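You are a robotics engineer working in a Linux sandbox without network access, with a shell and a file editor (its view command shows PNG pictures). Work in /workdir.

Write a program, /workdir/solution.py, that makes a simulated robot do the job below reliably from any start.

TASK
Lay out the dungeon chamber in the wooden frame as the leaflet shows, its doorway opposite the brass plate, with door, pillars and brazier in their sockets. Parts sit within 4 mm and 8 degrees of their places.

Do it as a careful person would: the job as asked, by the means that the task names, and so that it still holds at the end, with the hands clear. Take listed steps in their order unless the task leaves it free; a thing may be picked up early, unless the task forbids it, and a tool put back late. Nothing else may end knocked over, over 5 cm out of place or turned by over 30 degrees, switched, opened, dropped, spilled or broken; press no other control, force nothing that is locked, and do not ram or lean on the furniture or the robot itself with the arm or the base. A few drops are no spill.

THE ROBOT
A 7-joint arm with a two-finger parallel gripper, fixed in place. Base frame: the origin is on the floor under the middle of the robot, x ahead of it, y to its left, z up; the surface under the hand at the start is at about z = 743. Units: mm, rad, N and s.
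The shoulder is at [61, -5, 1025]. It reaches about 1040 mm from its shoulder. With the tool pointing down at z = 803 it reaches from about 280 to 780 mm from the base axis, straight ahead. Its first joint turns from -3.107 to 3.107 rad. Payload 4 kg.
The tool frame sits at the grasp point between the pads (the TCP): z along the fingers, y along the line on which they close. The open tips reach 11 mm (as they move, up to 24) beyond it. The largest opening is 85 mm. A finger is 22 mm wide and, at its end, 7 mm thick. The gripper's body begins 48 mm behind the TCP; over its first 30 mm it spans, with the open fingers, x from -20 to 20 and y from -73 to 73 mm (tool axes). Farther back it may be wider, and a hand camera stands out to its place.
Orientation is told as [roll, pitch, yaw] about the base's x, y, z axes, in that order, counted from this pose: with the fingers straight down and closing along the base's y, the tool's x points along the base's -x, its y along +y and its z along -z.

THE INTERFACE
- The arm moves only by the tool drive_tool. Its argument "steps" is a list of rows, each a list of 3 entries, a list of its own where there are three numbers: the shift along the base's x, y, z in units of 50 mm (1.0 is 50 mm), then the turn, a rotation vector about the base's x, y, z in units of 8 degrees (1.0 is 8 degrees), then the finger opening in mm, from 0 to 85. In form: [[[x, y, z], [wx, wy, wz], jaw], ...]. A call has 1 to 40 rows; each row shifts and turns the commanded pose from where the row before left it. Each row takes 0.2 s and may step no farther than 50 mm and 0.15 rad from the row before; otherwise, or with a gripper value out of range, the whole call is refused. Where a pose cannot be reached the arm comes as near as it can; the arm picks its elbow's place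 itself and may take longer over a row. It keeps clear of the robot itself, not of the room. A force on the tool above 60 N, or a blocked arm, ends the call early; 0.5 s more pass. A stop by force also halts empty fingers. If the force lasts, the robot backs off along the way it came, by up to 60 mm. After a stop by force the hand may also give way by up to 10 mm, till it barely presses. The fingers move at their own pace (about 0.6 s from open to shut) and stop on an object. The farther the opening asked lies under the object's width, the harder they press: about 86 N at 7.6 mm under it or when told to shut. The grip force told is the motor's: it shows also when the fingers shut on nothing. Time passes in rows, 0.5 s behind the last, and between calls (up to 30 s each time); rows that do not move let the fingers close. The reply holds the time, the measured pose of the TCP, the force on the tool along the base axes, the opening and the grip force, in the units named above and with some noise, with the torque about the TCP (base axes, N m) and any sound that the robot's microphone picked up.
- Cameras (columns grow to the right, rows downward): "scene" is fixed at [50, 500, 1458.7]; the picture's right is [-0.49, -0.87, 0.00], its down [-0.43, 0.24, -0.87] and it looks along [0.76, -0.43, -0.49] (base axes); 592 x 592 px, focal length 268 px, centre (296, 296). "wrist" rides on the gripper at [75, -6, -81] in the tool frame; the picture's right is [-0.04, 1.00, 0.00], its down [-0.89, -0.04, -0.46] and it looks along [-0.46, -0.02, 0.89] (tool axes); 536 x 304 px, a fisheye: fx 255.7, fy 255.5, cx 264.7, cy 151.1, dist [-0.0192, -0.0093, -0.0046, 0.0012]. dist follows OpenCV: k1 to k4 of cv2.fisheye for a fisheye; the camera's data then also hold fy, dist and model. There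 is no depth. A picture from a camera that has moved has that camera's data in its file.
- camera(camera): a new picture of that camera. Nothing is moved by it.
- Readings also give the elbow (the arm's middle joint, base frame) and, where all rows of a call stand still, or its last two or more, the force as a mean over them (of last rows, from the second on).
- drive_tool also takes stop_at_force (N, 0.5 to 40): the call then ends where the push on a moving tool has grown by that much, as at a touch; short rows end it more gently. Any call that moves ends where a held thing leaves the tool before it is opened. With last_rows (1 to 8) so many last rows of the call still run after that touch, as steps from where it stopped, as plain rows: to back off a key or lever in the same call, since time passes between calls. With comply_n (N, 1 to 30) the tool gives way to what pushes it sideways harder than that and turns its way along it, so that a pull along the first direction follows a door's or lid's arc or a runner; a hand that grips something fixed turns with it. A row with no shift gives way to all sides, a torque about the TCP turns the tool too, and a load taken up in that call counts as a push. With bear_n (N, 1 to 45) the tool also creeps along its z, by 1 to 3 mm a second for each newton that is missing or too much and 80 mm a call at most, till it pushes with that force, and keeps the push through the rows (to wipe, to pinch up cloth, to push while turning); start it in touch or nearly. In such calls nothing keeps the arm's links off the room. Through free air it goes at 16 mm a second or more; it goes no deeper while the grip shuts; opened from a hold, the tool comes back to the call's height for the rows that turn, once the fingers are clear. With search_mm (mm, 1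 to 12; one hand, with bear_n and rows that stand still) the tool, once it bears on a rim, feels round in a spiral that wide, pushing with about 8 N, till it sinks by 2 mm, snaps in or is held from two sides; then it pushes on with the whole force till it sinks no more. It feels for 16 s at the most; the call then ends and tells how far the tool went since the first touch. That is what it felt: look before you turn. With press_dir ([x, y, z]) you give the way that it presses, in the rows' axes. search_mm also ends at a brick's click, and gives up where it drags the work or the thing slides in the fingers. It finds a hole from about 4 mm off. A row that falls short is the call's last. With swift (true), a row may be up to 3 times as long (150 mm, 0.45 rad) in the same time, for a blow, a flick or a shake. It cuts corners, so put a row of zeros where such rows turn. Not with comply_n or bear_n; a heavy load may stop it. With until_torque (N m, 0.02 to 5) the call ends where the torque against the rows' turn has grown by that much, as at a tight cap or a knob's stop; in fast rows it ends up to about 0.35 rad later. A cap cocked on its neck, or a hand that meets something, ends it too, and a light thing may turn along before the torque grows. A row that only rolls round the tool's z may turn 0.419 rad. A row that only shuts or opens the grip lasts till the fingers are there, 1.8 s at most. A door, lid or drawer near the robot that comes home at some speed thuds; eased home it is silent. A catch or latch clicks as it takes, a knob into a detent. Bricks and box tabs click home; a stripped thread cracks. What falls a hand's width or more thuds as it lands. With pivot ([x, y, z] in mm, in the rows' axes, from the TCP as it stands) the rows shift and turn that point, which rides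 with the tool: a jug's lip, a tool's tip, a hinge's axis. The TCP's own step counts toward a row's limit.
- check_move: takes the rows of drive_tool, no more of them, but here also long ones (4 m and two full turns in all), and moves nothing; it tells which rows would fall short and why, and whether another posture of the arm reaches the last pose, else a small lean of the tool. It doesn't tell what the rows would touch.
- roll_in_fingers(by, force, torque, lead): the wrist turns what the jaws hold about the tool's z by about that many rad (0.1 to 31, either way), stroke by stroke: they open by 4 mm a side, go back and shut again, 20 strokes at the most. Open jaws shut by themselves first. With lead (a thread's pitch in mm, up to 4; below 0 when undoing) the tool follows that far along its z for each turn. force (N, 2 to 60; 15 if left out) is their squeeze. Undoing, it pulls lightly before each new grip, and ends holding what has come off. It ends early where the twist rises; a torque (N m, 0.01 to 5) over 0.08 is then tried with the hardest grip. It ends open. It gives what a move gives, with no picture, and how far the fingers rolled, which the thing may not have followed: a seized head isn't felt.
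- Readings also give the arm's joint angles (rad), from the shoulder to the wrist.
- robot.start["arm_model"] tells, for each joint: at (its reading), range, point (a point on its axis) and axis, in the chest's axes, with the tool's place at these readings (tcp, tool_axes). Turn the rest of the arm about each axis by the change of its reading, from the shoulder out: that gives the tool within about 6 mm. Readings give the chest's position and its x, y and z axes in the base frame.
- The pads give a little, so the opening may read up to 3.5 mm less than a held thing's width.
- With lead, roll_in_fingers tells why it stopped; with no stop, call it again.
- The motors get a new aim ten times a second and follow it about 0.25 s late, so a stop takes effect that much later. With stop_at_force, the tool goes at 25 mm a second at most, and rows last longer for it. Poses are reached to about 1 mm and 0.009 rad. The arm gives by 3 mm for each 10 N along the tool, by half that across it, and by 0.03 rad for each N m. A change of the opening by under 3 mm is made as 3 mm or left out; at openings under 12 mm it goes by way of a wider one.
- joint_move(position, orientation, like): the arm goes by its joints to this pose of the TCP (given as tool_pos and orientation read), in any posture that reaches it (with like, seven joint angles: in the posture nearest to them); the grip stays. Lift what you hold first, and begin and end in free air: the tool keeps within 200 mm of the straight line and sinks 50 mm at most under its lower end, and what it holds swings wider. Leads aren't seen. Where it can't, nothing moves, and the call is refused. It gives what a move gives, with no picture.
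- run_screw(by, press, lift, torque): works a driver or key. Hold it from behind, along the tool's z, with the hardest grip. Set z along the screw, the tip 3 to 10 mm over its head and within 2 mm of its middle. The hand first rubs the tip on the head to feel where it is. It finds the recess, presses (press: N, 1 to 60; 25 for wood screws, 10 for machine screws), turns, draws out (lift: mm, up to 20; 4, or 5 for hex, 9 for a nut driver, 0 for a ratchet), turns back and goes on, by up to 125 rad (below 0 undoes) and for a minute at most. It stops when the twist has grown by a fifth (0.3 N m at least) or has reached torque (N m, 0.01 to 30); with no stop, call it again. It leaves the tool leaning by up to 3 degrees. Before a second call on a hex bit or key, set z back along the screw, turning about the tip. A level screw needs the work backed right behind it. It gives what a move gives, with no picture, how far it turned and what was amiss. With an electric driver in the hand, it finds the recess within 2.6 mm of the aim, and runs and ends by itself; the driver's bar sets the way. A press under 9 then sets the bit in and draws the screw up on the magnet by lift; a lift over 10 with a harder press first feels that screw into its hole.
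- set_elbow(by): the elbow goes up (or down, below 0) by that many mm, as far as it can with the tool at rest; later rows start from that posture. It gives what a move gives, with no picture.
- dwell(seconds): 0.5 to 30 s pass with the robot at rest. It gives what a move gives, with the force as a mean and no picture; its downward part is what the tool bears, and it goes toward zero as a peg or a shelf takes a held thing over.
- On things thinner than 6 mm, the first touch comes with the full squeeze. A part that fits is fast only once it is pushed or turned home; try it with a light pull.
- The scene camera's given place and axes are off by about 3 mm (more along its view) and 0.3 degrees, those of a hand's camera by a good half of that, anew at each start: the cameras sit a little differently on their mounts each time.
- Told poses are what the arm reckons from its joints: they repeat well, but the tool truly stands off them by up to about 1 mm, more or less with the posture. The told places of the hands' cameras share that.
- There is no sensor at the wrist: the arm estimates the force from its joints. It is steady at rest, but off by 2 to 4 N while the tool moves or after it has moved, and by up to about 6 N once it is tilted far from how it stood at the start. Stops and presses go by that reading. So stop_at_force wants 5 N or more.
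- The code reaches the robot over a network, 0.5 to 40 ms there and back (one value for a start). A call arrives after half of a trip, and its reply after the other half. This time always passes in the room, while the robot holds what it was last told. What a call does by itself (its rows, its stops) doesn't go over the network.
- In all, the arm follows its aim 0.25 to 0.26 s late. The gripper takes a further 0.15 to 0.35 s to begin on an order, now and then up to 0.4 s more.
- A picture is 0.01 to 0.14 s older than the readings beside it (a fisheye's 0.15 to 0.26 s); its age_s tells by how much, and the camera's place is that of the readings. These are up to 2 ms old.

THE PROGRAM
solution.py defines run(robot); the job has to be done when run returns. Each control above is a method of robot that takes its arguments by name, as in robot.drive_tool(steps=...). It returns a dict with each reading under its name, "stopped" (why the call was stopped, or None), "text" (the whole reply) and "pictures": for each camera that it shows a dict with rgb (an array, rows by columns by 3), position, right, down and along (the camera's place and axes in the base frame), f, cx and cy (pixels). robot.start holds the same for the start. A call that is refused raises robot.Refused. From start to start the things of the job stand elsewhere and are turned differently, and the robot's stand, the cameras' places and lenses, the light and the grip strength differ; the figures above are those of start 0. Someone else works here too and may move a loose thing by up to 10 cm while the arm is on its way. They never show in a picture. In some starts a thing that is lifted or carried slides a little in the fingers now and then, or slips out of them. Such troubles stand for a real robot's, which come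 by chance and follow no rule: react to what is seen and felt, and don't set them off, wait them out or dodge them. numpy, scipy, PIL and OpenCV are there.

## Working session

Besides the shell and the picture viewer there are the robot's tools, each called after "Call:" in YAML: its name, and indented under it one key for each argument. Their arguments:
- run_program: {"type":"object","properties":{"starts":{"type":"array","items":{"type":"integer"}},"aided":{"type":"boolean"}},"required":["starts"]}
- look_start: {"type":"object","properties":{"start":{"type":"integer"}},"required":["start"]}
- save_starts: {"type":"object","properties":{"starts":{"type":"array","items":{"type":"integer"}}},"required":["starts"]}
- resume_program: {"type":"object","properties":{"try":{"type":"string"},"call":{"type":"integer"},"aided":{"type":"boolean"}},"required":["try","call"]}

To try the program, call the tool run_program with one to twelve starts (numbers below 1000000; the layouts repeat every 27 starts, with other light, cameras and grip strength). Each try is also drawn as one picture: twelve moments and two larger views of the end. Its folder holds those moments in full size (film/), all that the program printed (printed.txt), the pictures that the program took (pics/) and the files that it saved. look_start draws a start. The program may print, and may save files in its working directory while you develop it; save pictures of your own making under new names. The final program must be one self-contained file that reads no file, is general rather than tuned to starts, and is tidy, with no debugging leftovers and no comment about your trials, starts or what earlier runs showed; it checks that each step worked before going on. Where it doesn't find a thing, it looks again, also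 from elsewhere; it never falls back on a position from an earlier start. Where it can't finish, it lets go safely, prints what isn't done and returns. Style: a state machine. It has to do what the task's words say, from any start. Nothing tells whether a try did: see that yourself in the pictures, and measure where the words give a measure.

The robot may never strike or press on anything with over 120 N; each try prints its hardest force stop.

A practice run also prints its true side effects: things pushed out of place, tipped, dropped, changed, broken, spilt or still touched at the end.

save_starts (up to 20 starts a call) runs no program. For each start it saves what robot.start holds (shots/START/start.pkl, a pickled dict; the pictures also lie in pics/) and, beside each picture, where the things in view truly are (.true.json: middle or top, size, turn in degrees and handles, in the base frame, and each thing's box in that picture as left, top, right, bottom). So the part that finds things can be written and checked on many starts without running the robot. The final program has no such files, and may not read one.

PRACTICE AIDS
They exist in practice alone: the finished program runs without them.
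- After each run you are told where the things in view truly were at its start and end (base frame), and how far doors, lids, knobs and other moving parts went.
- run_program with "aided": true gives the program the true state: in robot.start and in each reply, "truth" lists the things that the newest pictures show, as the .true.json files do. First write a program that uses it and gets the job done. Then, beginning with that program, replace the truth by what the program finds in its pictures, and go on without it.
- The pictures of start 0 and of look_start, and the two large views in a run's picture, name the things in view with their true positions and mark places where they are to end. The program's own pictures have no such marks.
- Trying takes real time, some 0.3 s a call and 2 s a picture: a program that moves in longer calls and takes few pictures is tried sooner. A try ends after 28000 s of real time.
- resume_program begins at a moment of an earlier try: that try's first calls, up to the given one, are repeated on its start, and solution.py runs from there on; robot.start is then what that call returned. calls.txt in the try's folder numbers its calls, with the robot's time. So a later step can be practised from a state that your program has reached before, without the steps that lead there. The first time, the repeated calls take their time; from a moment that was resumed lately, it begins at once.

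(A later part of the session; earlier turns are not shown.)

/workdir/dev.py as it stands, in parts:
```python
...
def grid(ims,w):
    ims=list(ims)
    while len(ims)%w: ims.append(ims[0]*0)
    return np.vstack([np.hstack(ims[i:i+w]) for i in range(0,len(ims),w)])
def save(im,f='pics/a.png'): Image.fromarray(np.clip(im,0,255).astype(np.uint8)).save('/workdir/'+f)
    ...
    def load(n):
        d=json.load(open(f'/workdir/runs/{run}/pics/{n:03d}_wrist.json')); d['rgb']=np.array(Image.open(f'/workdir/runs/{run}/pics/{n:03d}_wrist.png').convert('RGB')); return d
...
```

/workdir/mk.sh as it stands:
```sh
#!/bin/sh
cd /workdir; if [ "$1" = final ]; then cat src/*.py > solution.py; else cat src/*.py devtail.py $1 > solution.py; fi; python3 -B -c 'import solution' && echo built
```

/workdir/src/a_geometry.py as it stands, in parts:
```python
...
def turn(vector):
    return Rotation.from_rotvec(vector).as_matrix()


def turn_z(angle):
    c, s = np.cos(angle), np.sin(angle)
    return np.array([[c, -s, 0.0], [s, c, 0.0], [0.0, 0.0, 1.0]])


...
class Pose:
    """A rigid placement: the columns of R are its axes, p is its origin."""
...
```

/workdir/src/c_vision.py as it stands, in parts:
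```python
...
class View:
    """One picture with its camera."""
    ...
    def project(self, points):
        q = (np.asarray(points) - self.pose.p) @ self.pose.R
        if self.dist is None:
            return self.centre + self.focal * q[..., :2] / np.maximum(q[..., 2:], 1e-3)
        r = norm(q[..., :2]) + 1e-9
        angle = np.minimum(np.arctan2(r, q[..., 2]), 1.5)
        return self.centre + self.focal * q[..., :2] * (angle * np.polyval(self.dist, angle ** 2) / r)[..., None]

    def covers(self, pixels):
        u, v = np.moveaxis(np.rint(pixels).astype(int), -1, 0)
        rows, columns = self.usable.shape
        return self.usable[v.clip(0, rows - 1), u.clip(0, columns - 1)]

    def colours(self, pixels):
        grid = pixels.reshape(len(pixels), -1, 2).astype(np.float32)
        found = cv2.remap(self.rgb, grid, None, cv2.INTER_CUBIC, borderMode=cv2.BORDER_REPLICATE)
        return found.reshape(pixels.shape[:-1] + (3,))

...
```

View /workdir/pics/a.png

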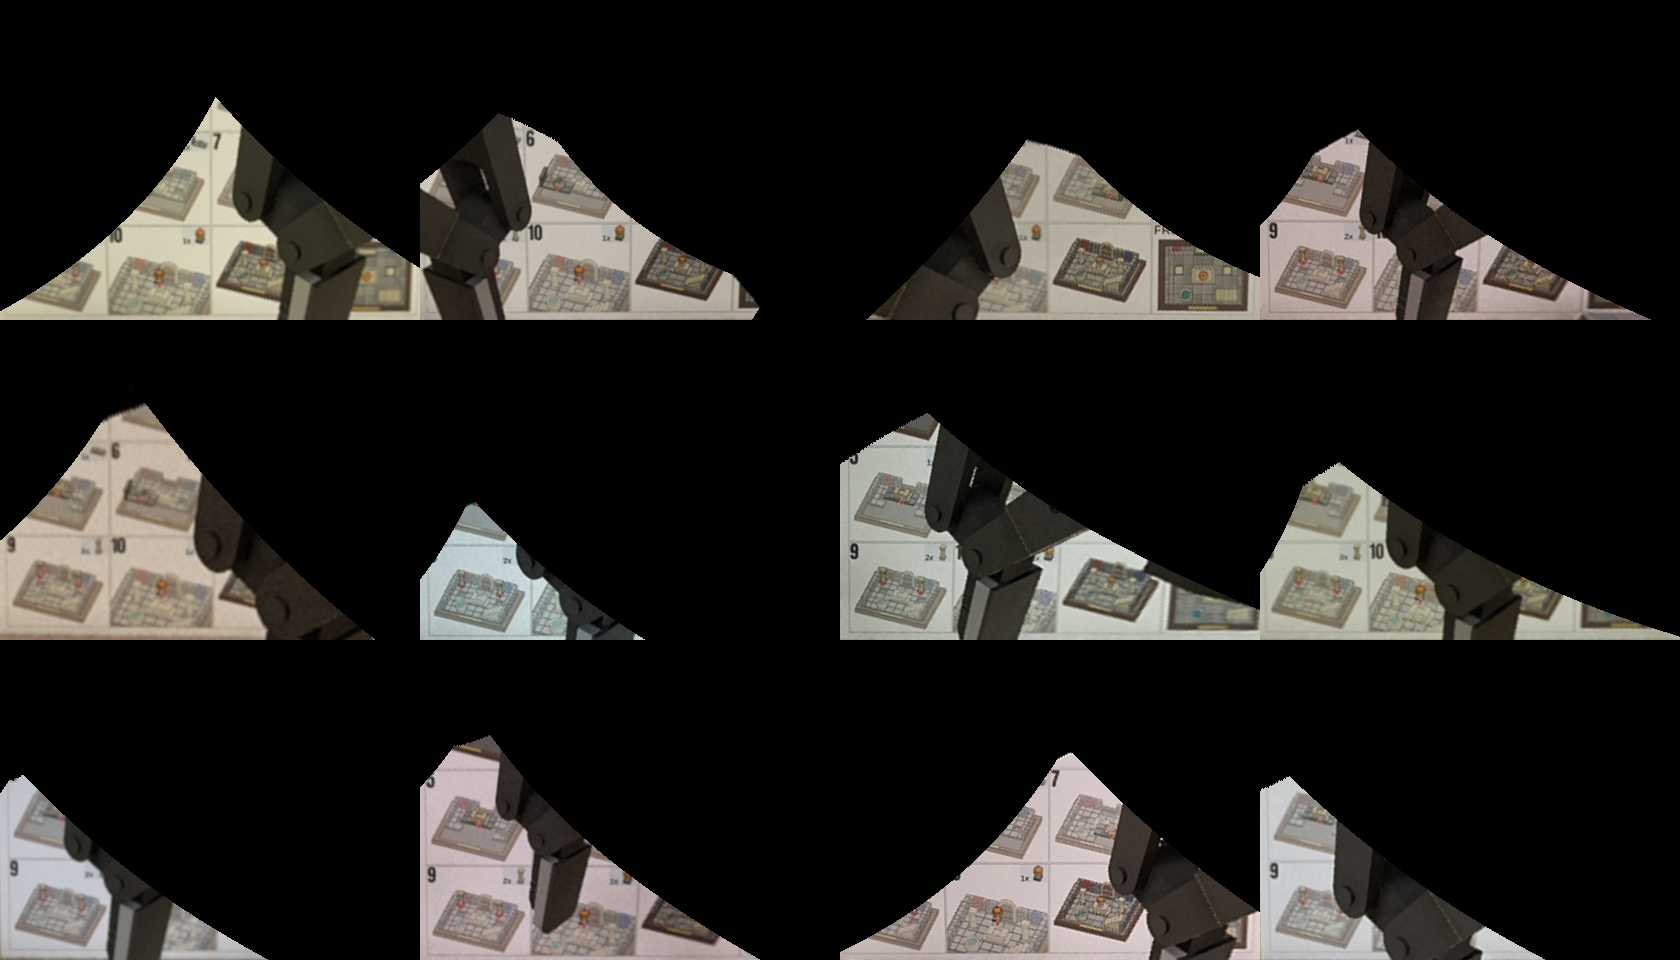

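```bash
cd /workdir && cat > leaf3.py <<'E'
from dev import *
import glob
ims=[];names=[]
for r in sorted(glob.glob('runs/0*/rec.pkl')):
    st,C=pickle.load(open(r,'rb')); best=(0,None)
    for n,k,x in C[:45]:
        if n!='camera' or 'wrist' not in x['pictures'] or not x.get('truth'): continue
        p=x['pictures']['wrist']
        T=[t for t in x['truth'] if t['name']=='leaflet']
        if not T or p['along'][0]<0.2 or p['down'][0]>0: continue
        t=T[0]; v=View(p); tl=.61
        P=Pose(turn_z(np.radians(t['yaw']))@turn([np.pi/2-tl,0,0]),t['centre']); kk=t['size'][0]/420
        U,V=np.meshgrid(np.arange(-210,210,1.),np.arange(160,-160,-1.))
        px=v.project(P(np.stack([U,V,U*0],-1)*kk)); c=v.covers(px)
        if c.mean()>best[0]: best=(c.mean(),v.colours(px)*c[...,None])
    if best[0]>0.5: ims.append(best[1]); names.append(r)
print(len(ims),names[-12:])
pickle.dump((names,ims),open('/tmp/leafs.pkl','wb'))
save(grid(ims[-12:],4))
E
python3 leaf3.py
```

```text
147 ['runs/048_start71/rec.pkl', 'runs/052_start229/rec.pkl', 'runs/052_start230/rec.pkl', 'runs/052_start231/rec.pkl', 'runs/052_start232/rec.pkl', 'runs/052_start233/rec.pkl', 'runs/052_start234/rec.pkl', 'runs/052_start235/rec.pkl', 'runs/052_start236/rec.pkl', 'runs/052_start237/rec.pkl', 'runs/052_start238/rec.pkl', 'runs/052_start239/rec.pkl']
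```

View /workdir/pics/a.png

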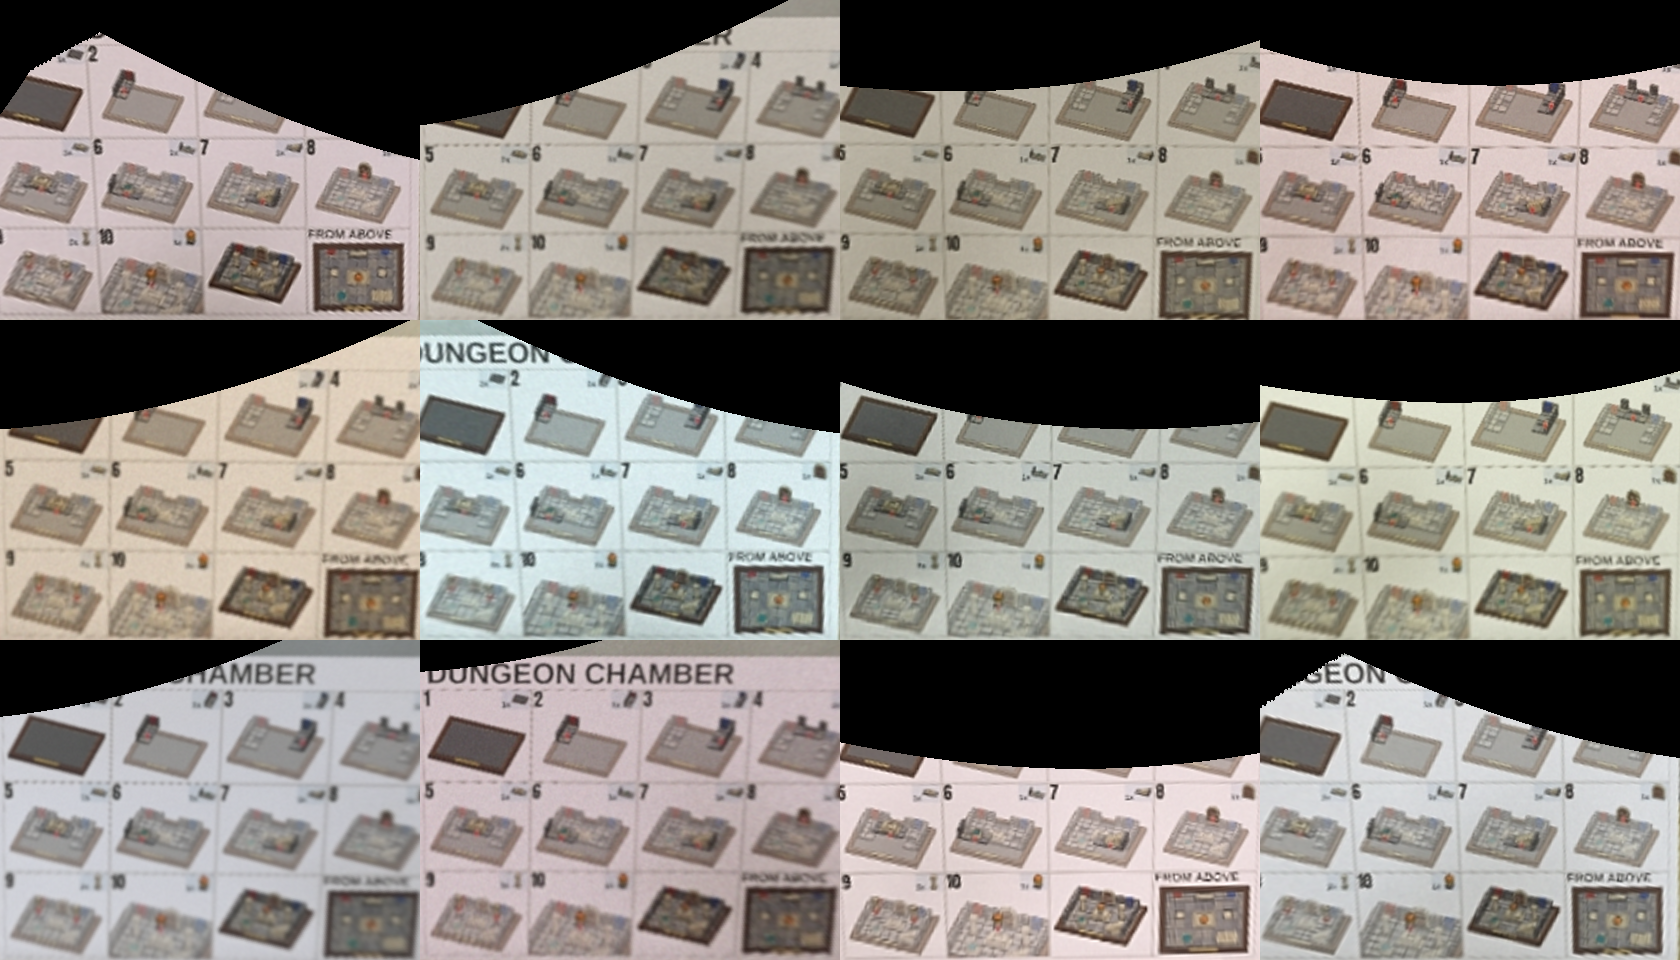

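```bash
cd /workdir && ./mk.sh final && cmp solution.py bak/final_053.py; tail -5 solution.py
```

```text
built
        self.travel(self.arm.pose.shifted(80 * UP))


def run(robot):
    Job(robot).run()
```

Call:
run_program:
  starts: [1000,1002,1004,1006,1008,1010,1014,1018,1021,24,25,26]

```text
start 1000: the program ran to its end; ended at 483 s after 248 calls; force stops 0; side effects: none; picture: runs/053_start1000/film.png
truly, at the start (base frame, mm): terrain frame middle [611.0, 159.0, 745.0], turned -80.0 degrees; red banner tile middle [741.0, 382.0, 759.0], turned -47.0 degrees; blue banner tile middle [446.0, 290.0, 759.0], turned 1.0 degrees; doorway tile middle [536.0, -43.0, 759.0], turned -7.0 degrees; dais tile middle [501.0, 487.0, 749.0], turned -19.0 degrees; well tile middle [525.0, -125.0, 759.0], turned -178.0 degrees; stair tile middle [684.0, -34.0, 759.0], turned -95.0 degrees; arched door middle [620.0, 437.0, 766.0], turned -95.0 degrees; stone pillar middle [656.0, -175.0, 765.0], turned -79.0 degrees; stone pillar middle [613.0, -133.0, 765.0], turned -95.0 degrees; brazier middle [704.0, 536.0, 759.0], turned -87.0 degrees
truly, at the end (base frame, mm): terrain frame middle [611.0, 159.0, 745.0], turned -80.0 degrees; red banner tile middle [624.0, 242.0, 772.0], turned -80.0 degrees; blue banner tile middle [651.0, 85.0, 772.0], turned -81.0 degrees; doorway tile middle [664.0, 168.0, 772.0], turned -80.0 degrees; dais tile middle [612.0, 160.0, 762.0], turned 100.0 degrees; well tile middle [551.0, 203.0, 772.0], turned -81.0 degrees; stair tile middle [568.0, 99.0, 772.0], turned -81.0 degrees; arched door middle [678.0, 170.0, 783.0], turned -81.0 degrees; stone pillar middle [636.0, 96.0, 782.0], turned -171.0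 degrees; stone pillar middle [614.0, 227.0, 782.0], turned 10.0 degrees; brazier middle [612.0, 160.0, 794.0], turned -81.0 degrees; leaflet middle [942.0, 129.0, 865.0], turned -90.0 degrees
The chamber is laid out.

start 1002: the program ran to its end; ended at 423 s after 228 calls; force stops 0; side effects: none; picture: runs/053_start1002/film.png
truly, at the start (base frame, mm): terrain frame middle [625.0, 39.0, 751.0], turned -105.0 degrees; red banner tile middle [507.0, 208.0, 764.0], turned -174.0 degrees; blue banner tile middle [586.0, -222.0, 764.0], turned -84.0 degrees; doorway tile middle [715.0, -273.0, 764.0], turned -84.0 degrees; dais tile middle [614.0, 295.0, 754.0], turned 2.0 degrees; well tile middle [557.0, -323.0, 764.0], turned 19.0 degrees; stair tile middle [794.0, 201.0, 764.0], turned 17.0 degrees; arched door middle [824.0, 277.0, 770.0], turned -127.0 degrees; stone pillar middle [660.0, -334.0, 769.0], turned -90.0 degrees; stone pillar middle [629.0, -391.0, 769.0], turned -91.0 degrees; brazier middle [673.0, 192.0, 764.0], turned -119.0 degrees
truly, at the end (base frame, mm): terrain frame middle [625.0, 39.0, 751.0], turned -105.0 degrees; red banner tile middle [670.0, 105.0, 776.0], turned -105.0 degrees; blue banner tile middle [630.0, -40.0, 776.0], turned -106.0 degrees; doorway tile middle [673.0, 25.0, 776.0], turned -105.0 degrees; dais tile middle [626.0, 40.0, 766.0], turned 75.0 degrees; well tile middle [591.0, 101.0, 776.0], turned -106.0 degrees; stair tile middle [565.0, 5.0, 776.0], turned -106.0 degrees; arched door middle [687.0, 21.0, 786.0], turned -105.0 degrees; stone pillar middle [655.0, 96.0, 785.0], turned -15.0 degrees; stone pillar middle [621.0, -24.0, 785.0], turned -16.0 degrees; brazier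 middle [627.0, 40.0, 796.0], turned 165.0 degrees; leaflet middle [935.0, -121.0, 879.0], turned -90.0 degrees
The chamber is laid out.

start 1004: the program ran to its end; ended at 586 s after 315 calls; force stops 0; side effects: none; picture: runs/053_start1004/film.png
truly, at the start (base frame, mm): terrain frame middle [640.0, 82.0, 742.0], turned -75.0 degrees; red banner tile middle [790.0, 251.0, 756.0], turned -84.0 degrees; blue banner tile middle [469.0, -192.0, 756.0], turned -91.0 degrees; doorway tile middle [701.0, -147.0, 756.0], turned -120.0 degrees; dais tile middle [546.0, 498.0, 746.0], turned -32.0 degrees; well tile middle [472.0, 251.0, 756.0], turned 110.0 degrees; stair tile middle [568.0, -104.0, 756.0], turned 149.0 degrees; arched door middle [698.0, 429.0, 763.0], turned -100.0 degrees; stone pillar middle [740.0, -243.0, 762.0], turned -68.0 degrees; stone pillar middle [650.0, 324.0, 762.0], turned -74.0 degrees; brazier middle [667.0, -251.0, 756.0], turned -114.0 degrees
truly, at the end (base frame, mm): terrain frame middle [640.0, 82.0, 742.0], turned -75.0 degrees; red banner tile middle [645.0, 165.0, 768.0], turned -75.0 degrees; blue banner tile middle [687.0, 14.0, 768.0], turned -75.0 degrees; doorway tile middle [691.0, 97.0, 768.0], turned -75.0 degrees; dais tile middle [641.0, 83.0, 759.0], turned -75.0 degrees; well tile middle [576.0, 119.0, 768.0], turned -75.0 degrees; stair tile middle [604.0, 19.0, 768.0], turned -75.0 degrees; arched door middle [705.0, 101.0, 779.0], turned 105.0 degrees; stone pillar middle [671.0, 23.0, 778.0], turned -165.0 degrees; stone pillar middle [636.0, 150.0, 778.0], turned -165.0 degrees; brazier middle [641.0, 83.0, 790.0], turned -74.0 degrees; leaflet middle [936.0, -29.0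, 873.0], turned -82.0 degrees
The chamber is laid out.

start 1006: the program ran to its end; ended at 836 s after 418 calls; force stops 0; side effects: none; picture: runs/053_start1006/film.png
truly, at the start (base frame, mm): terrain frame middle [676.0, 133.0, 753.0], turned -84.0 degrees; red banner tile middle [521.0, -197.0, 767.0], turned 104.0 degrees; blue banner tile middle [746.0, 337.0, 767.0], turned 130.0 degrees; doorway tile middle [765.0, -119.0, 767.0], turned -85.0 degrees; dais tile middle [521.0, 450.0, 756.0], turned -38.0 degrees; well tile middle [553.0, -67.0, 767.0], turned 12.0 degrees; stair tile middle [454.0, 295.0, 767.0], turned -76.0 degrees; arched door middle [650.0, -264.0, 773.0], turned 108.0 degrees; stone pillar middle [557.0, 352.0, 772.0], turned -112.0 degrees; stone pillar middle [738.0, 454.0, 772.0], turned -53.0 degrees; brazier middle [679.0, -79.0, 767.0], turned -69.0 degrees
truly, at the end (base frame, mm): terrain frame middle [676.0, 133.0, 753.0], turned -84.0 degrees; red banner tile middle [695.0, 215.0, 779.0], turned -84.0 degrees; blue banner tile middle [712.0, 57.0, 779.0], turned -84.0 degrees; doorway tile middle [730.0, 138.0, 779.0], turned -84.0 degrees; dais tile middle [677.0, 133.0, 769.0], turned 96.0 degrees; well tile middle [619.0, 181.0, 779.0], turned -84.0 degrees; stair tile middle [630.0, 76.0, 779.0], turned -84.0 degrees; arched door middle [745.0, 140.0, 790.0], turned -83.0 degrees; stone pillar middle [684.0, 201.0, 789.0], turned -84.0 degrees; stone pillar middle [698.0, 68.0, 789.0], turned 6.0 degrees; brazier middle [677.0, 132.0, 801.0], turned -84.0 degrees; leaflet middle [984.0, 113.0, 869.0], turned -79.0 degrees
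The chamber is laid out.

start 1008: the program ran to its end; ended at 424 s after 232 calls; force stops 0; side effects: none; picture: runs/053_start1008/film.png
truly, at the start (base frame, mm): terrain frame middle [631.0, 13.0, 752.0], turned -47.0 degrees; red banner tile middle [582.0, 252.0, 765.0], turned 164.0 degrees; blue banner tile middle [462.0, -117.0, 765.0], turned 103.0 degrees; doorway tile middle [786.0, 265.0, 765.0], turned 32.0 degrees; dais tile middle [492.0, 339.0, 756.0], turned 26.0 degrees; well tile middle [713.0, -184.0, 765.0], turned -67.0 degrees; stair tile middle [529.0, -277.0, 765.0], turned 165.0 degrees; arched door middle [675.0, 203.0, 771.0], turned -163.0 degrees; stone pillar middle [639.0, 375.0, 770.0], turned -61.0 degrees; stone pillar middle [682.0, -362.0, 770.0], turned -108.0 degrees; brazier middle [582.0, -190.0, 765.0], turned -79.0 degrees
truly, at the end (base frame, mm): terrain frame middle [631.0, 13.0, 752.0], turned -47.0 degrees; red banner tile middle [600.0, 81.0, 776.0], turned -47.0 degrees; blue banner tile middle [697.0, -22.0, 776.0], turned -47.0 degrees; doorway tile middle [666.0, 46.0, 776.0], turned -47.0 degrees; dais tile middle [632.0, 13.0, 767.0], turned -47.0 degrees; well tile middle [565.0, 16.0, 776.0], turned -47.0 degrees; stair tile middle [630.0, -52.0, 776.0], turned -47.0 degrees; arched door middle [675.0, 55.0, 786.0], turned 133.0 degrees; stone pillar middle [681.0, -21.0, 785.0], turned -137.0 degrees; stone pillar middle [600.0, 65.0, 785.0], turned -137.0 degrees; brazier middle [632.0, 13.0, 796.0], turned -47.0 degrees; leaflet middle [978.0, 40.0, 870.0], turned -92.0 degrees
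The chamber is laid out.

start 1010: the program ran to its end; ended at 826 s after 341 calls; force stops 0; side effects: none; picture: runs/053_start1010/film.png
truly, at the start (base frame, mm): terrain frame middle [632.0, 52.0, 750.0], turned -127.0 degrees; red banner tile middle [755.0, 220.0, 763.0], turned -100.0 degrees; blue banner tile middle [738.0, -227.0, 763.0], turned -172.0 degrees; doorway tile middle [549.0, -161.0, 763.0], turned -179.0 degrees; dais tile middle [598.0, 359.0, 753.0], turned -14.0 degrees; well tile middle [562.0, 244.0, 763.0], turned -117.0 degrees; stair tile middle [529.0, -239.0, 763.0], turned -170.0 degrees; arched door middle [603.0, -279.0, 769.0], turned -132.0 degrees; stone pillar middle [703.0, 338.0, 768.0], turned -107.0 degrees; stone pillar middle [598.0, -399.0, 768.0], turned -140.0 degrees; brazier middle [626.0, 227.0, 763.0], turned -110.0 degrees
truly, at the end (base frame, mm): terrain frame middle [632.0, 52.0, 750.0], turned -127.0 degrees; red banner tile middle [697.0, 97.0, 775.0], turned -127.0 degrees; blue banner tile middle [608.0, -23.0, 775.0], turned -127.0 degrees; doorway tile middle [672.0, 22.0, 775.0], turned -127.0 degrees; dais tile middle [633.0, 52.0, 765.0], turned 53.0 degrees; well tile middle [622.0, 122.0, 775.0], turned -127.0 degrees; stair tile middle [563.0, 42.0, 775.0], turned -126.0 degrees; arched door middle [683.0, 14.0, 785.0], turned -127.0 degrees; stone pillar middle [606.0, -6.0, 784.0], turned -127.0 degrees; stone pillar middle [680.0, 94.0, 784.0], turned -37.0 degrees; brazier middle [633.0, 52.0, 796.0], turned 141.0 degrees; leaflet middle [975.0, 97.0, 866.0], turned -100.0 degrees
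The chamber is laid out.

start 1014: the program ran to its end; ended at 446 s after 246 calls; force stops 0; side effects: none; picture: runs/053_start1014/film.png
truly, at the start (base frame, mm): terrain frame middle [631.0, 76.0, 758.0], turned -85.0 degrees; red banner tile middle [645.0, 254.0, 772.0], turned -84.0 degrees; blue banner tile middle [742.0, -120.0, 772.0], turned -4.0 degrees; doorway tile middle [532.0, -192.0, 772.0], turned -178.0 degrees; dais tile middle [469.0, 451.0, 762.0], turned 30.0 degrees; well tile middle [534.0, -94.0, 772.0], turned -31.0 degrees; stair tile middle [513.0, 280.0, 772.0], turned -89.0 degrees; arched door middle [628.0, -242.0, 779.0], turned 162.0 degrees; stone pillar middle [587.0, 327.0, 778.0], turned -135.0 degrees; stone pillar middle [787.0, 405.0, 778.0], turned -119.0 degrees; brazier middle [651.0, -203.0, 772.0], turned -103.0 degrees
truly, at the end (base frame, mm): terrain frame middle [631.0, 76.0, 758.0], turned -85.0 degrees; red banner tile middle [651.0, 157.0, 784.0], turned -85.0 degrees; blue banner tile middle [664.0, 0.0, 784.0], turned -85.0 degrees; doorway tile middle [683.0, 81.0, 784.0], turned -85.0 degrees; dais tile middle [632.0, 77.0, 774.0], turned 95.0 degrees; well tile middle [574.0, 124.0, 784.0], turned -85.0 degrees; stair tile middle [584.0, 20.0, 784.0], turned -85.0 degrees; arched door middle [698.0, 82.0, 795.0], turned -85.0 degrees; stone pillar middle [639.0, 143.0, 794.0], turned -85.0 degrees; stone pillar middle [651.0, 12.0, 794.0], turned 96.0 degrees; brazier middle [632.0, 77.0, 806.0], turned -85.0 degrees; leaflet middle [913.0, -11.0, 891.0], turned -94.0 degrees
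The chamber is laid out.

start 1018: the program ran to its end; ended at 547 s after 269 calls; force stops 0; side effects: none; picture: runs/053_start1018/film.png
truly, at the start (base frame, mm): terrain frame middle [551.0, 102.0, 744.0], turned -87.0 degrees; red banner tile middle [476.0, 334.0, 758.0], turned -9.0 degrees; blue banner tile middle [671.0, 363.0, 758.0], turned -88.0 degrees; doorway tile middle [526.0, -100.0, 758.0], turned 6.0 degrees; dais tile middle [503.0, 499.0, 748.0], turned -39.0 degrees; well tile middle [727.0, -49.0, 758.0], turned -60.0 degrees; stair tile middle [602.0, -181.0, 758.0], turned -141.0 degrees; arched door middle [554.0, -266.0, 765.0], turned 74.0 degrees; stone pillar middle [579.0, 266.0, 764.0], turned -81.0 degrees; stone pillar middle [734.0, 461.0, 764.0], turned -97.0 degrees; brazier middle [704.0, -226.0, 758.0], turned -122.0 degrees
truly, at the end (base frame, mm): terrain frame middle [551.0, 102.0, 744.0], turned -87.0 degrees; red banner tile middle [574.0, 181.0, 770.0], turned -87.0 degrees; blue banner tile middle [582.0, 25.0, 770.0], turned -87.0 degrees; doorway tile middle [604.0, 105.0, 770.0], turned -87.0 degrees; dais tile middle [552.0, 102.0, 761.0], turned 93.0 degrees; well tile middle [497.0, 152.0, 770.0], turned -87.0 degrees; stair tile middle [503.0, 48.0, 770.0], turned -87.0 degrees; arched door middle [619.0, 106.0, 781.0], turned -87.0 degrees; stone pillar middle [561.0, 167.0, 780.0], turned 3.0 degrees; stone pillar middle [568.0, 38.0, 780.0], turned -87.0 degrees; brazier middle [553.0, 102.0, 792.0], turned -87.0 degrees; leaflet middle [908.0, 85.0, 872.0], turned -93.0 degrees
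The chamber is laid out.

start 1021: the program ran to its end; ended at 775 s after 388 calls; force stops 0; side effects: none; picture: runs/053_start1021/film.png
truly, at the start (base frame, mm): terrain frame middle [665.0, -6.0, 752.0], turned -105.0 degrees; red banner tile middle [506.0, -170.0, 766.0], turned 117.0 degrees; blue banner tile middle [580.0, -299.0, 766.0], turned -107.0 degrees; doorway tile middle [629.0, 246.0, 766.0], turned -114.0 degrees; dais tile middle [608.0, 376.0, 756.0], turned -25.0 degrees; well tile middle [784.0, 206.0, 766.0], turned 174.0 degrees; stair tile middle [695.0, -228.0, 766.0], turned -128.0 degrees; arched door middle [795.0, 275.0, 773.0], turned -99.0 degrees; stone pillar middle [662.0, -363.0, 772.0], turned -126.0 degrees; stone pillar middle [459.0, -355.0, 772.0], turned -108.0 degrees; brazier middle [692.0, 226.0, 766.0], turned -105.0 degrees
truly, at the end (base frame, mm): terrain frame middle [696.0, 10.0, 752.0], turned -104.0 degrees; red banner tile middle [742.0, 81.0, 779.0], turned -104.0 degrees; blue banner tile middle [703.0, -74.0, 779.0], turned -104.0 degrees; doorway tile middle [748.0, -3.0, 779.0], turned -104.0 degrees; dais tile middle [698.0, 11.0, 769.0], turned 76.0 degrees; well tile middle [658.0, 75.0, 779.0], turned -104.0 degrees; stair tile middle [633.0, -27.0, 779.0], turned -105.0 degrees; arched door middle [763.0, -7.0, 790.0], turned -104.0 degrees; stone pillar middle [694.0, -57.0, 789.0], turned -15.0 degrees; stone pillar middle [727.0, 72.0, 789.0], turned -14.0 degrees; brazier middle [698.0, 10.0, 801.0], turned -104.0 degrees; leaflet middle [990.0, 57.0, 877.0], turned -89.0 degrees
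The chamber is laid out.

start 24: the program ran to its end; ended at 769 s after 333 calls; force stops 0; side effects: crypt brazier on the floor; picture: runs/053_start24/film.png
truly, at the start (base frame, mm): terrain frame middle [595.0, -77.0, 746.0], turned -117.0 degrees; red banner tile middle [653.0, -289.0, 759.0], turned 162.0 degrees; blue banner tile middle [480.0, -314.0, 759.0], turned -91.0 degrees; doorway tile middle [730.0, 77.0, 759.0], turned -8.0 degrees; dais tile middle [642.0, 339.0, 749.0], turned 7.0 degrees; well tile middle [442.0, -202.0, 759.0], turned -35.0 degrees; stair tile middle [512.0, 201.0, 759.0], turned -80.0 degrees; arched door middle [717.0, 177.0, 765.0], turned 14.0 degrees; stone pillar middle [611.0, -388.0, 764.0], turned -73.0 degrees; stone pillar middle [469.0, -416.0, 764.0], turned -102.0 degrees; brazier middle [590.0, 158.0, 759.0], turned -57.0 degrees
truly, at the end (base frame, mm): terrain frame middle [595.0, -77.0, 746.0], turned -117.0 degrees; red banner tile middle [653.0, -21.0, 771.0], turned -117.0 degrees; blue banner tile middle [584.0, -157.0, 771.0], turned -117.0 degrees; doorway tile middle [641.0, -100.0, 771.0], turned -117.0 degrees; dais tile middle [597.0, -77.0, 761.0], turned 63.0 degrees; well tile middle [573.0, -9.0, 771.0], turned -117.0 degrees; stair tile middle [529.0, -99.0, 771.0], turned -117.0 degrees; arched door middle [654.0, -107.0, 782.0], turned 63.0 degrees; stone pillar middle [579.0, -140.0, 781.0], turned 63.0 degrees; stone pillar middle [637.0, -26.0, 781.0], turned -27.0 degrees; leaflet middle [944.0, -169.0, 879.0], turned -109.0 degrees
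Not done: brazier

start 25: the program ran to its end; ended at 513 s after 258 calls; force stops 0; side effects: none; picture: runs/053_start25/film.png
truly, at the start (base frame, mm): terrain frame middle [655.0, 133.0, 751.0], turned -109.0 degrees; red banner tile middle [746.0, 318.0, 764.0], turned -64.0 degrees; blue banner tile middle [678.0, -121.0, 764.0], turned -174.0 degrees; doorway tile middle [514.0, -208.0, 764.0], turned -17.0 degrees; dais tile middle [539.0, 429.0, 754.0], turned -20.0 degrees; well tile middle [500.0, -103.0, 764.0], turned 18.0 degrees; stair tile middle [538.0, 309.0, 764.0], turned -93.0 degrees; arched door middle [805.0, -201.0, 770.0], turned 68.0 degrees; stone pillar middle [737.0, -246.0, 769.0], turned -137.0 degrees; stone pillar middle [637.0, 349.0, 769.0], turned -72.0 degrees; brazier middle [636.0, 417.0, 764.0], turned -88.0 degrees
truly, at the end (base frame, mm): terrain frame middle [655.0, 133.0, 751.0], turned -109.0 degrees; red banner tile middle [705.0, 198.0, 776.0], turned -109.0 degrees; blue banner tile middle [655.0, 52.0, 776.0], turned -109.0 degrees; doorway tile middle [705.0, 117.0, 776.0], turned -109.0 degrees; dais tile middle [656.0, 132.0, 766.0], turned 71.0 degrees; well tile middle [624.0, 199.0, 776.0], turned -109.0 degrees; stair tile middle [591.0, 102.0, 776.0], turned -109.0 degrees; arched door middle [719.0, 112.0, 787.0], turned 72.0 degrees; stone pillar middle [689.0, 190.0, 786.0], turned -19.0 degrees; stone pillar middle [648.0, 68.0, 786.0], turned -19.0 degrees; brazier middle [656.0, 132.0, 798.0], turned -109.0 degrees; leaflet middle [976.0, 195.0, 883.0], turned -83.0 degrees
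The chamber is laid out.

start 26: the program ran to its end; ended at 541 s after 301 calls; force stops 0; side effects: none; picture: runs/053_start26/film.png
truly, at the start (base frame, mm): terrain frame middle [625.0, 62.0, 756.0], turned -107.0 degrees; red banner tile middle [748.0, 247.0, 769.0], turned -104.0 degrees; blue banner tile middle [462.0, -179.0, 769.0], turned -92.0 degrees; doorway tile middle [757.0, -137.0, 769.0], turned -80.0 degrees; dais tile middle [522.0, 290.0, 759.0], turned -45.0 degrees; well tile middle [595.0, -186.0, 769.0], turned 8.0 degrees; stair tile middle [408.0, 168.0, 769.0], turned -93.0 degrees; arched door middle [778.0, 376.0, 776.0], turned -117.0 degrees; stone pillar middle [724.0, -294.0, 775.0], turned -104.0 degrees; stone pillar middle [706.0, -219.0, 775.0], turned -127.0 degrees; brazier middle [643.0, 310.0, 769.0], turned -109.0 degrees
truly, at the end (base frame, mm): terrain frame middle [625.0, 62.0, 756.0], turned -107.0 degrees; red banner tile middle [674.0, 130.0, 782.0], turned -107.0 degrees; blue banner tile middle [627.0, -22.0, 782.0], turned -107.0 degrees; doorway tile middle [676.0, 46.0, 782.0], turned -107.0 degrees; dais tile middle [625.0, 61.0, 772.0], turned 73.0 degrees; well tile middle [590.0, 127.0, 782.0], turned -107.0 degrees; stair tile middle [560.0, 26.0, 782.0], turned -107.0 degrees; arched door middle [690.0, 41.0, 793.0], turned 73.0 degrees; stone pillar middle [619.0, -6.0, 792.0], turned -17.0 degrees; stone pillar middle [658.0, 121.0, 792.0], turned -17.0 degrees; brazier middle [625.0, 61.0, 804.0], turned 163.0 degrees; leaflet middle [976.0, 131.0, 884.0], turned -93.0 degrees
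The chamber is laid out.
```

View /workdir/runs/053_start24/film.png

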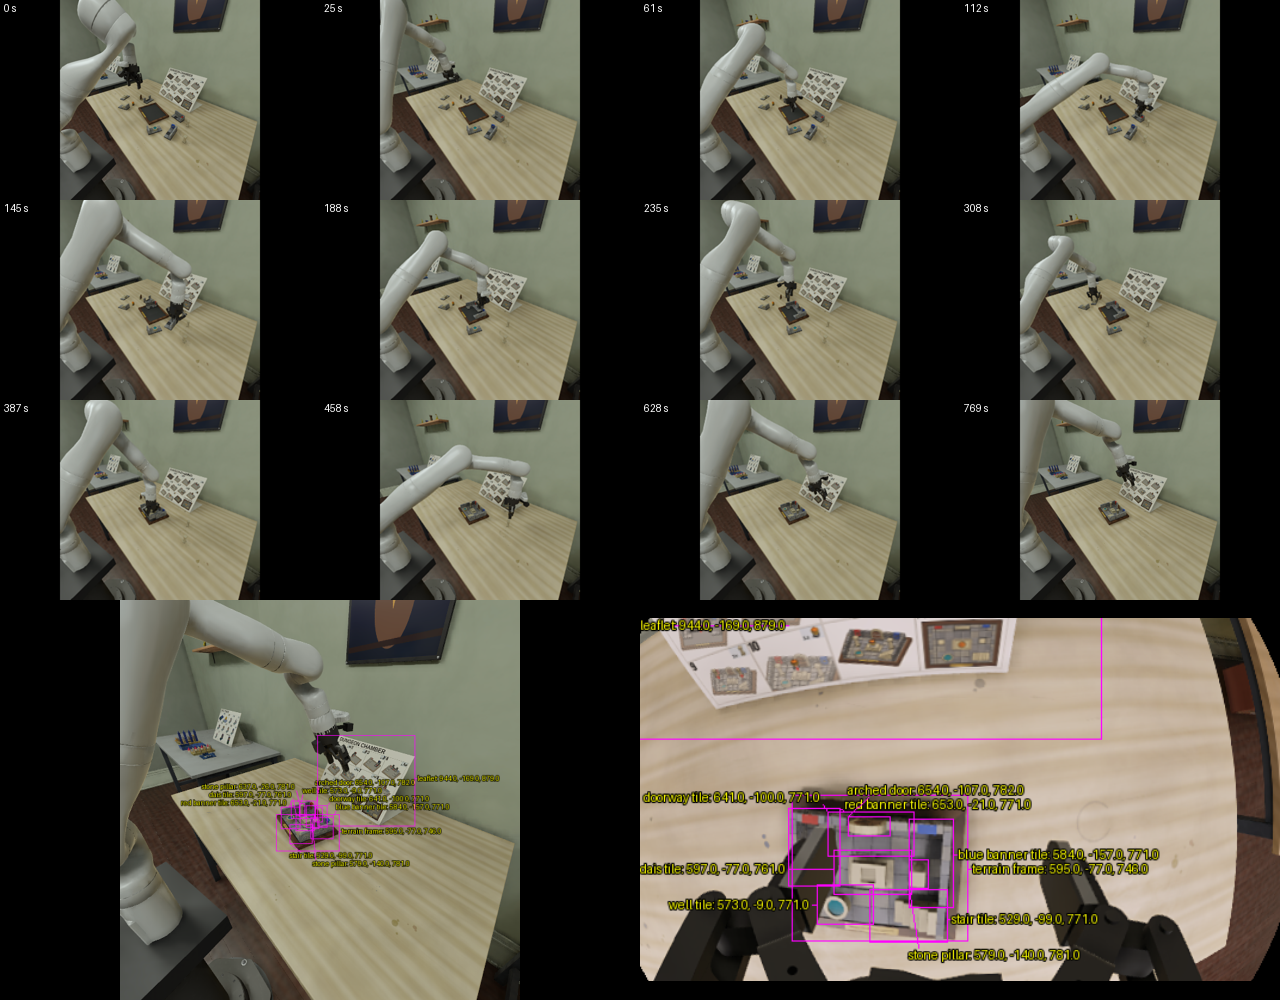

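```bash
cd /workdir; ls runs/053_start24 runs/053_start24/pics | head -150 | tr '\n' ' '; echo; sed -n '195,280p' runs/053_start24/calls.txt | tr '\n' ';'; cat mont.py; cat replay.py
```

```text
runs/053_start24: calls.txt film film.png pics printed.txt solution.py  runs/053_start24/pics: 000_scene.json 000_scene.png 000_wrist.json 000_wrist.png 007_wrist.json 007_wrist.png 010_wrist.json 010_wrist.png 012_wrist.json 012_wrist.png 014_wrist.json 014_wrist.png 017_wrist.json 017_wrist.png 019_wrist.json 019_wrist.png 021_wrist.json 021_wrist.png 024_wrist.json 024_wrist.png 026_wrist.json 026_wrist.png 029_wrist.json 029_wrist.png 032_wrist.json 032_wrist.png 038_wrist.json 038_wrist.png 042_wrist.json 042_wrist.png 045_wrist.json 045_wrist.png 047_wrist.json 047_wrist.png 052_wrist.json 052_wrist.png 055_wrist.json 055_wrist.png 065_wrist.json 065_wrist.png 069_wrist.json 069_wrist.png 071_wrist.json 071_wrist.png 076_wrist.json 076_wrist.png 078_wrist.json 078_wrist.png 089_wrist.json 089_wrist.png 092_wrist.json 092_wrist.png 094_wrist.json 094_wrist.png 099_wrist.json 099_wrist.png 102_wrist.json 102_wrist.png 112_wrist.json 112_wrist.png 115_wrist.json 115_wrist.png 118_wrist.json 118_wrist.png 123_wrist.json 123_wrist.png 126_wrist.json 126_wrist.png 128_wrist.json 128_wrist.png 131_wrist.json 131_wrist.png 133_wrist.json 133_wrist.png 135_wrist.json 135_wrist.png 138_wrist.json 138_wrist.png 140_wrist.json 140_wrist.png 146_wrist.json 146_wrist.png 148_wrist.json 148_wrist.png 150_wrist.json 150_wrist.png 153_wrist.json 153_wrist.png 155_wrist.json 155_wrist.png 157_wrist.json 157_wrist.png 159_wrist.json 159_wrist.png 162_wrist.json 162_wrist.png 166_wrist.json 166_wrist.png 168_wrist.json 168_wrist.png 178_wrist.json 178_wrist.png 181_wrist.json 181_wrist.png 183_wrist.json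 183_wrist.png 188_wrist.json 188_wrist.png 190_wrist.json 190_wrist.png 199_wrist.json 199_wrist.png 203_wrist.json 203_wrist.png 205_wrist.json 205_wrist.png 209_wrist.json 209_wrist.png 212_wrist.json 212_wrist.png 219_wrist.json 219_wrist.png 222_wrist.json 222_wrist.png 224_wrist.json 224_wrist.png 229_wrist.json 229_wrist.png 231_wrist.json 231_wrist.png 238_wrist.json 238_wrist.png 241_wrist.json 241_wrist.png 244_wrist.json 244_wrist.png 248_wrist.json 248_wrist.png 250_wrist.json 250_wrist.png 257_wrist.json 
195 408.7 s drive_tool;196 411.1 s drive_tool;197 411.2 s camera;198 414.8 s drive_tool;199 414.8 s camera;200 416.1 s drive_tool;201 418.5 s drive_tool;202 420.0 s drive_tool;203 420.9 s drive_tool;204 422.9 s drive_tool;205 424.4 s drive_tool;206 424.4 s camera;207 425.9 s drive_tool;208 428.8 s drive_tool;209 428.8 s camera;210 432.2 s drive_tool;211 432.2 s camera;212 434.0 s drive_tool;213 436.0 s drive_tool;214 439.1 s drive_tool;215 439.1 s camera;216 442.9 s drive_tool;217 443.0 s camera;218 444.5 s drive_tool;219 446.7 s drive_tool;220 448.3 s drive_tool;221 449.2 s drive_tool;222 450.7 s drive_tool;223 452.2 s drive_tool;224 452.3 s camera;225 453.8 s drive_tool;226 458.4 s drive_tool;227 458.4 s camera;228 461.8 s drive_tool;229 461.8 s camera;230 463.6 s drive_tool;231 465.5 s drive_tool;232 470.0 s drive_tool;233 470.1 s camera;234 474.0 s drive_tool;235 474.0 s camera;236 475.6 s drive_tool;237 477.9 s drive_tool;238 479.4 s drive_tool;239 480.3 s drive_tool;240 482.3 s drive_tool;241 483.8 s drive_tool;242 483.8 s camera;243 486.2 s drive_tool;244 489.5 s drive_tool;245 489.6 s camera;246 491.9 s drive_tool;247 491.9 s camera;248 495.0 s drive_tool;249 495.1 s camera;250 497.4 s drive_tool;251 497.4 s camera;252 499.6 s drive_tool;253 499.6 s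 camera;254 501.9 s drive_tool;255 501.9 s camera;256 504.1 s drive_tool;257 504.1 s camera;258 535.2 s drive_tool;259 537.1 s drive_tool;260 537.1 s camera;261 540.2 s drive_tool;262 540.2 s camera;263 542.6 s drive_tool;264 542.6 s camera;265 544.2 s drive_tool;266 544.2 s camera;267 546.4 s drive_tool;268 546.4 s camera;269 548.7 s drive_tool;270 548.7 s camera;271 551.1 s drive_tool;272 551.1 s camera;273 582.2 s drive_tool;274 583.9 s drive_tool;275 584.0 s camera;276 586.3 s drive_tool;277 586.4 s camera;278 588.7 s drive_tool;279 588.7 s camera;280 590.4 s drive_tool;from util import *
import sys
def virt(c,C,half,n):
    a=C-c['position']; D=np.linalg.norm(a); a/=D; r=np.cross(a,[0,0,1]); r/=np.linalg.norm(r); d=np.cross(a,r)
    U,V=np.meshgrid(np.linspace(-half,half,n),np.linspace(-half,half,n))
    uv=project(c,C+U[...,None]*r+V[...,None]*d).astype(np.float32)
    return cv2.remap(c['rgb'],uv[...,0],uv[...,1],cv2.INTER_LANCZOS4)
def views(run,name):
    L=pickle.load(open(f'runs/{run}/log.pkl','rb')); out=[]
    for l in L:
        if l['tag'].startswith(name):
            ts=[t for t in l['truth'] if t['name']==l['tag']]
            t=min(ts,key=lambda t:np.linalg.norm(np.array(t['centre'])-l['cmd'][0]))
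            out.append((l['pic'],t))
    return out
def grid(ims,w):
    while len(ims)%w: ims.append(ims[0]*0)
    return np.vstack([np.hstack(ims[i:i+w]) for i in range(0,len(ims),w)])
if __name__=='__main__':
    ims=[]
    for spec in sys.argv[2:]:
        run,name,half,idx=spec.split(':'); V=views(run,name); print(name,len(V))
        for i in map(int,idx.split(',')):
            if i<len(V): ims.append(virt(V[i][0],np.array(V[i][1]['centre']),float(half),390))
    Image.fromarray(grid(ims,4)).save(sys.argv[1])
"""replay a recorded run offline with the current code: R=replay('011_start0', upto)"""
from dev import *
exec(compile(open('/workdir/devtail.py').read(),'devtail','exec'))
class End(BaseException): pass
class Fake:
    replay=True
    class Refused(Exception): pass
    def __init__(s,run,upto): s.start,s.calls=pickle.load(open(f'/workdir/runs/{run}/rec.pkl','rb')); s.i=0; s.upto=upto or len(s.calls)
    def __getattr__(s,n):
        def call(**k):
            if s.i>=s.upto or s.calls[s.i][0]!=n: print('replay ends at',s.i,n); raise End()
            s.i+=1; return s.calls[s.i-1][2]
        return call
def replay(run,upto=None):
    rec=_Rec(Fake(run,upto)); job=Job(rec); job.count=Counter()
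    try: job.run()
    except End: pass
    return job
```

```bash
cd /workdir && sed -n '95,175p' runs/053_start24/calls.txt | tr '\n' ';'; ls runs/053_start24/film; cat runs/053_start24/pics/118_wrist.json; cat > mont2.py <<'E'
import sys,glob,os
from PIL import Image,ImageDraw
run=sys.argv[1]; a,b=int(sys.argv[2]),int(sys.argv[3]); w=int(sys.argv[4]) if len(sys.argv)>4 else 3
fs=[f for f in sorted(glob.glob(f'runs/{run}/pics/*_wrist.png')) if a<=int(os.path.basename(f)[:3])<=b]
W,H=536,304
M=Image.new('RGB',(W*w,H*((len(fs)+w-1)//w)))
for i,f in enumerate(fs):
    im=Image.open(f).convert('RGB').resize((W,H)); ImageDraw.Draw(im).text((5,5),os.path.basename(f)[:3],fill=(255,255,0)); M.paste(im,(W*(i%w),H*(i//w)))
M.save('pics/a.png')
E
python3 mont2.py 053_start24 112 150
```

```text
95 206.4 s camera;96 210.7 s drive_tool;97 210.7 s camera;98 212.3 s drive_tool;99 213.6 s drive_tool;100 214.5 s drive_tool;101 218.1 s drive_tool;102 218.1 s camera;103 222.2 s drive_tool;104 222.3 s camera;105 226.4 s drive_tool;106 226.5 s camera;107 234.6 s drive_tool;108 234.7 s camera;109 238.8 s drive_tool;110 238.8 s camera;111 243.0 s drive_tool;112 243.0 s camera;113 248.8 s drive_tool;114 248.8 s camera;115 253.2 s drive_tool;116 253.2 s camera;117 255.0 s drive_tool;118 256.9 s drive_tool;119 258.6 s drive_tool;120 262.6 s drive_tool;121 262.6 s camera;122 266.8 s drive_tool;123 266.8 s camera;124 270.9 s drive_tool;125 271.0 s camera;126 290.6 s drive_tool;127 290.6 s camera;128 294.8 s drive_tool;129 294.8 s camera;130 299.0 s drive_tool;131 299.0 s camera;132 303.4 s drive_tool;133 303.4 s camera;134 307.7 s drive_tool;135 307.8 s camera;136 309.6 s drive_tool;137 311.5 s drive_tool;138 313.6 s drive_tool;139 313.6 s camera;140 317.5 s drive_tool;141 317.6 s camera;142 319.1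 s drive_tool;143 321.4 s drive_tool;144 322.9 s drive_tool;145 323.9 s drive_tool;146 325.2 s drive_tool;147 326.7 s drive_tool;148 328.2 s drive_tool;149 329.7 s drive_tool;150 329.7 s camera;151 331.1 s drive_tool;152 333.1 s drive_tool;153 333.1 s camera;154 337.5 s drive_tool;155 337.6 s camera;156 339.1 s drive_tool;157 341.1 s drive_tool;158 344.2 s drive_tool;159 344.2 s camera;160 348.4 s drive_tool;161 348.4 s camera;162 350.1 s drive_tool;163 352.4 s drive_tool;164 353.9 s drive_tool;165 354.8 s drive_tool;166 356.4 s drive_tool;167 357.9 s drive_tool;168 359.8 s drive_tool;169 361.4 s drive_tool;170 361.4 s camera;171 362.9 s drive_tool;172 367.2 s drive_tool;173 367.3 s camera;174 371.8 s drive_tool;175 371.8 s camera;00_0s.png
01_25s.png
02_61s.png
03_112s.png
04_145s.png
05_188s.png
06_235s.png
07_308s.png
08_387s.png
09_458s.png
10_628s.png
11_769s.png
{"position": [716.5, 349.2, 862.8], "right": [0.1913, -0.9815, -0.0079], "down": [-0.8671, -0.1728, 0.4672], "along": [-0.46, -0.0825, -0.8841], "f": 261.6, "cx": 259.2, "cy": 152.1, "fy": 261.3, "dist": [-0.0, 0.0009, 0.0008, 0.0007], "model": "fisheye", "age_s": 0.175}
```

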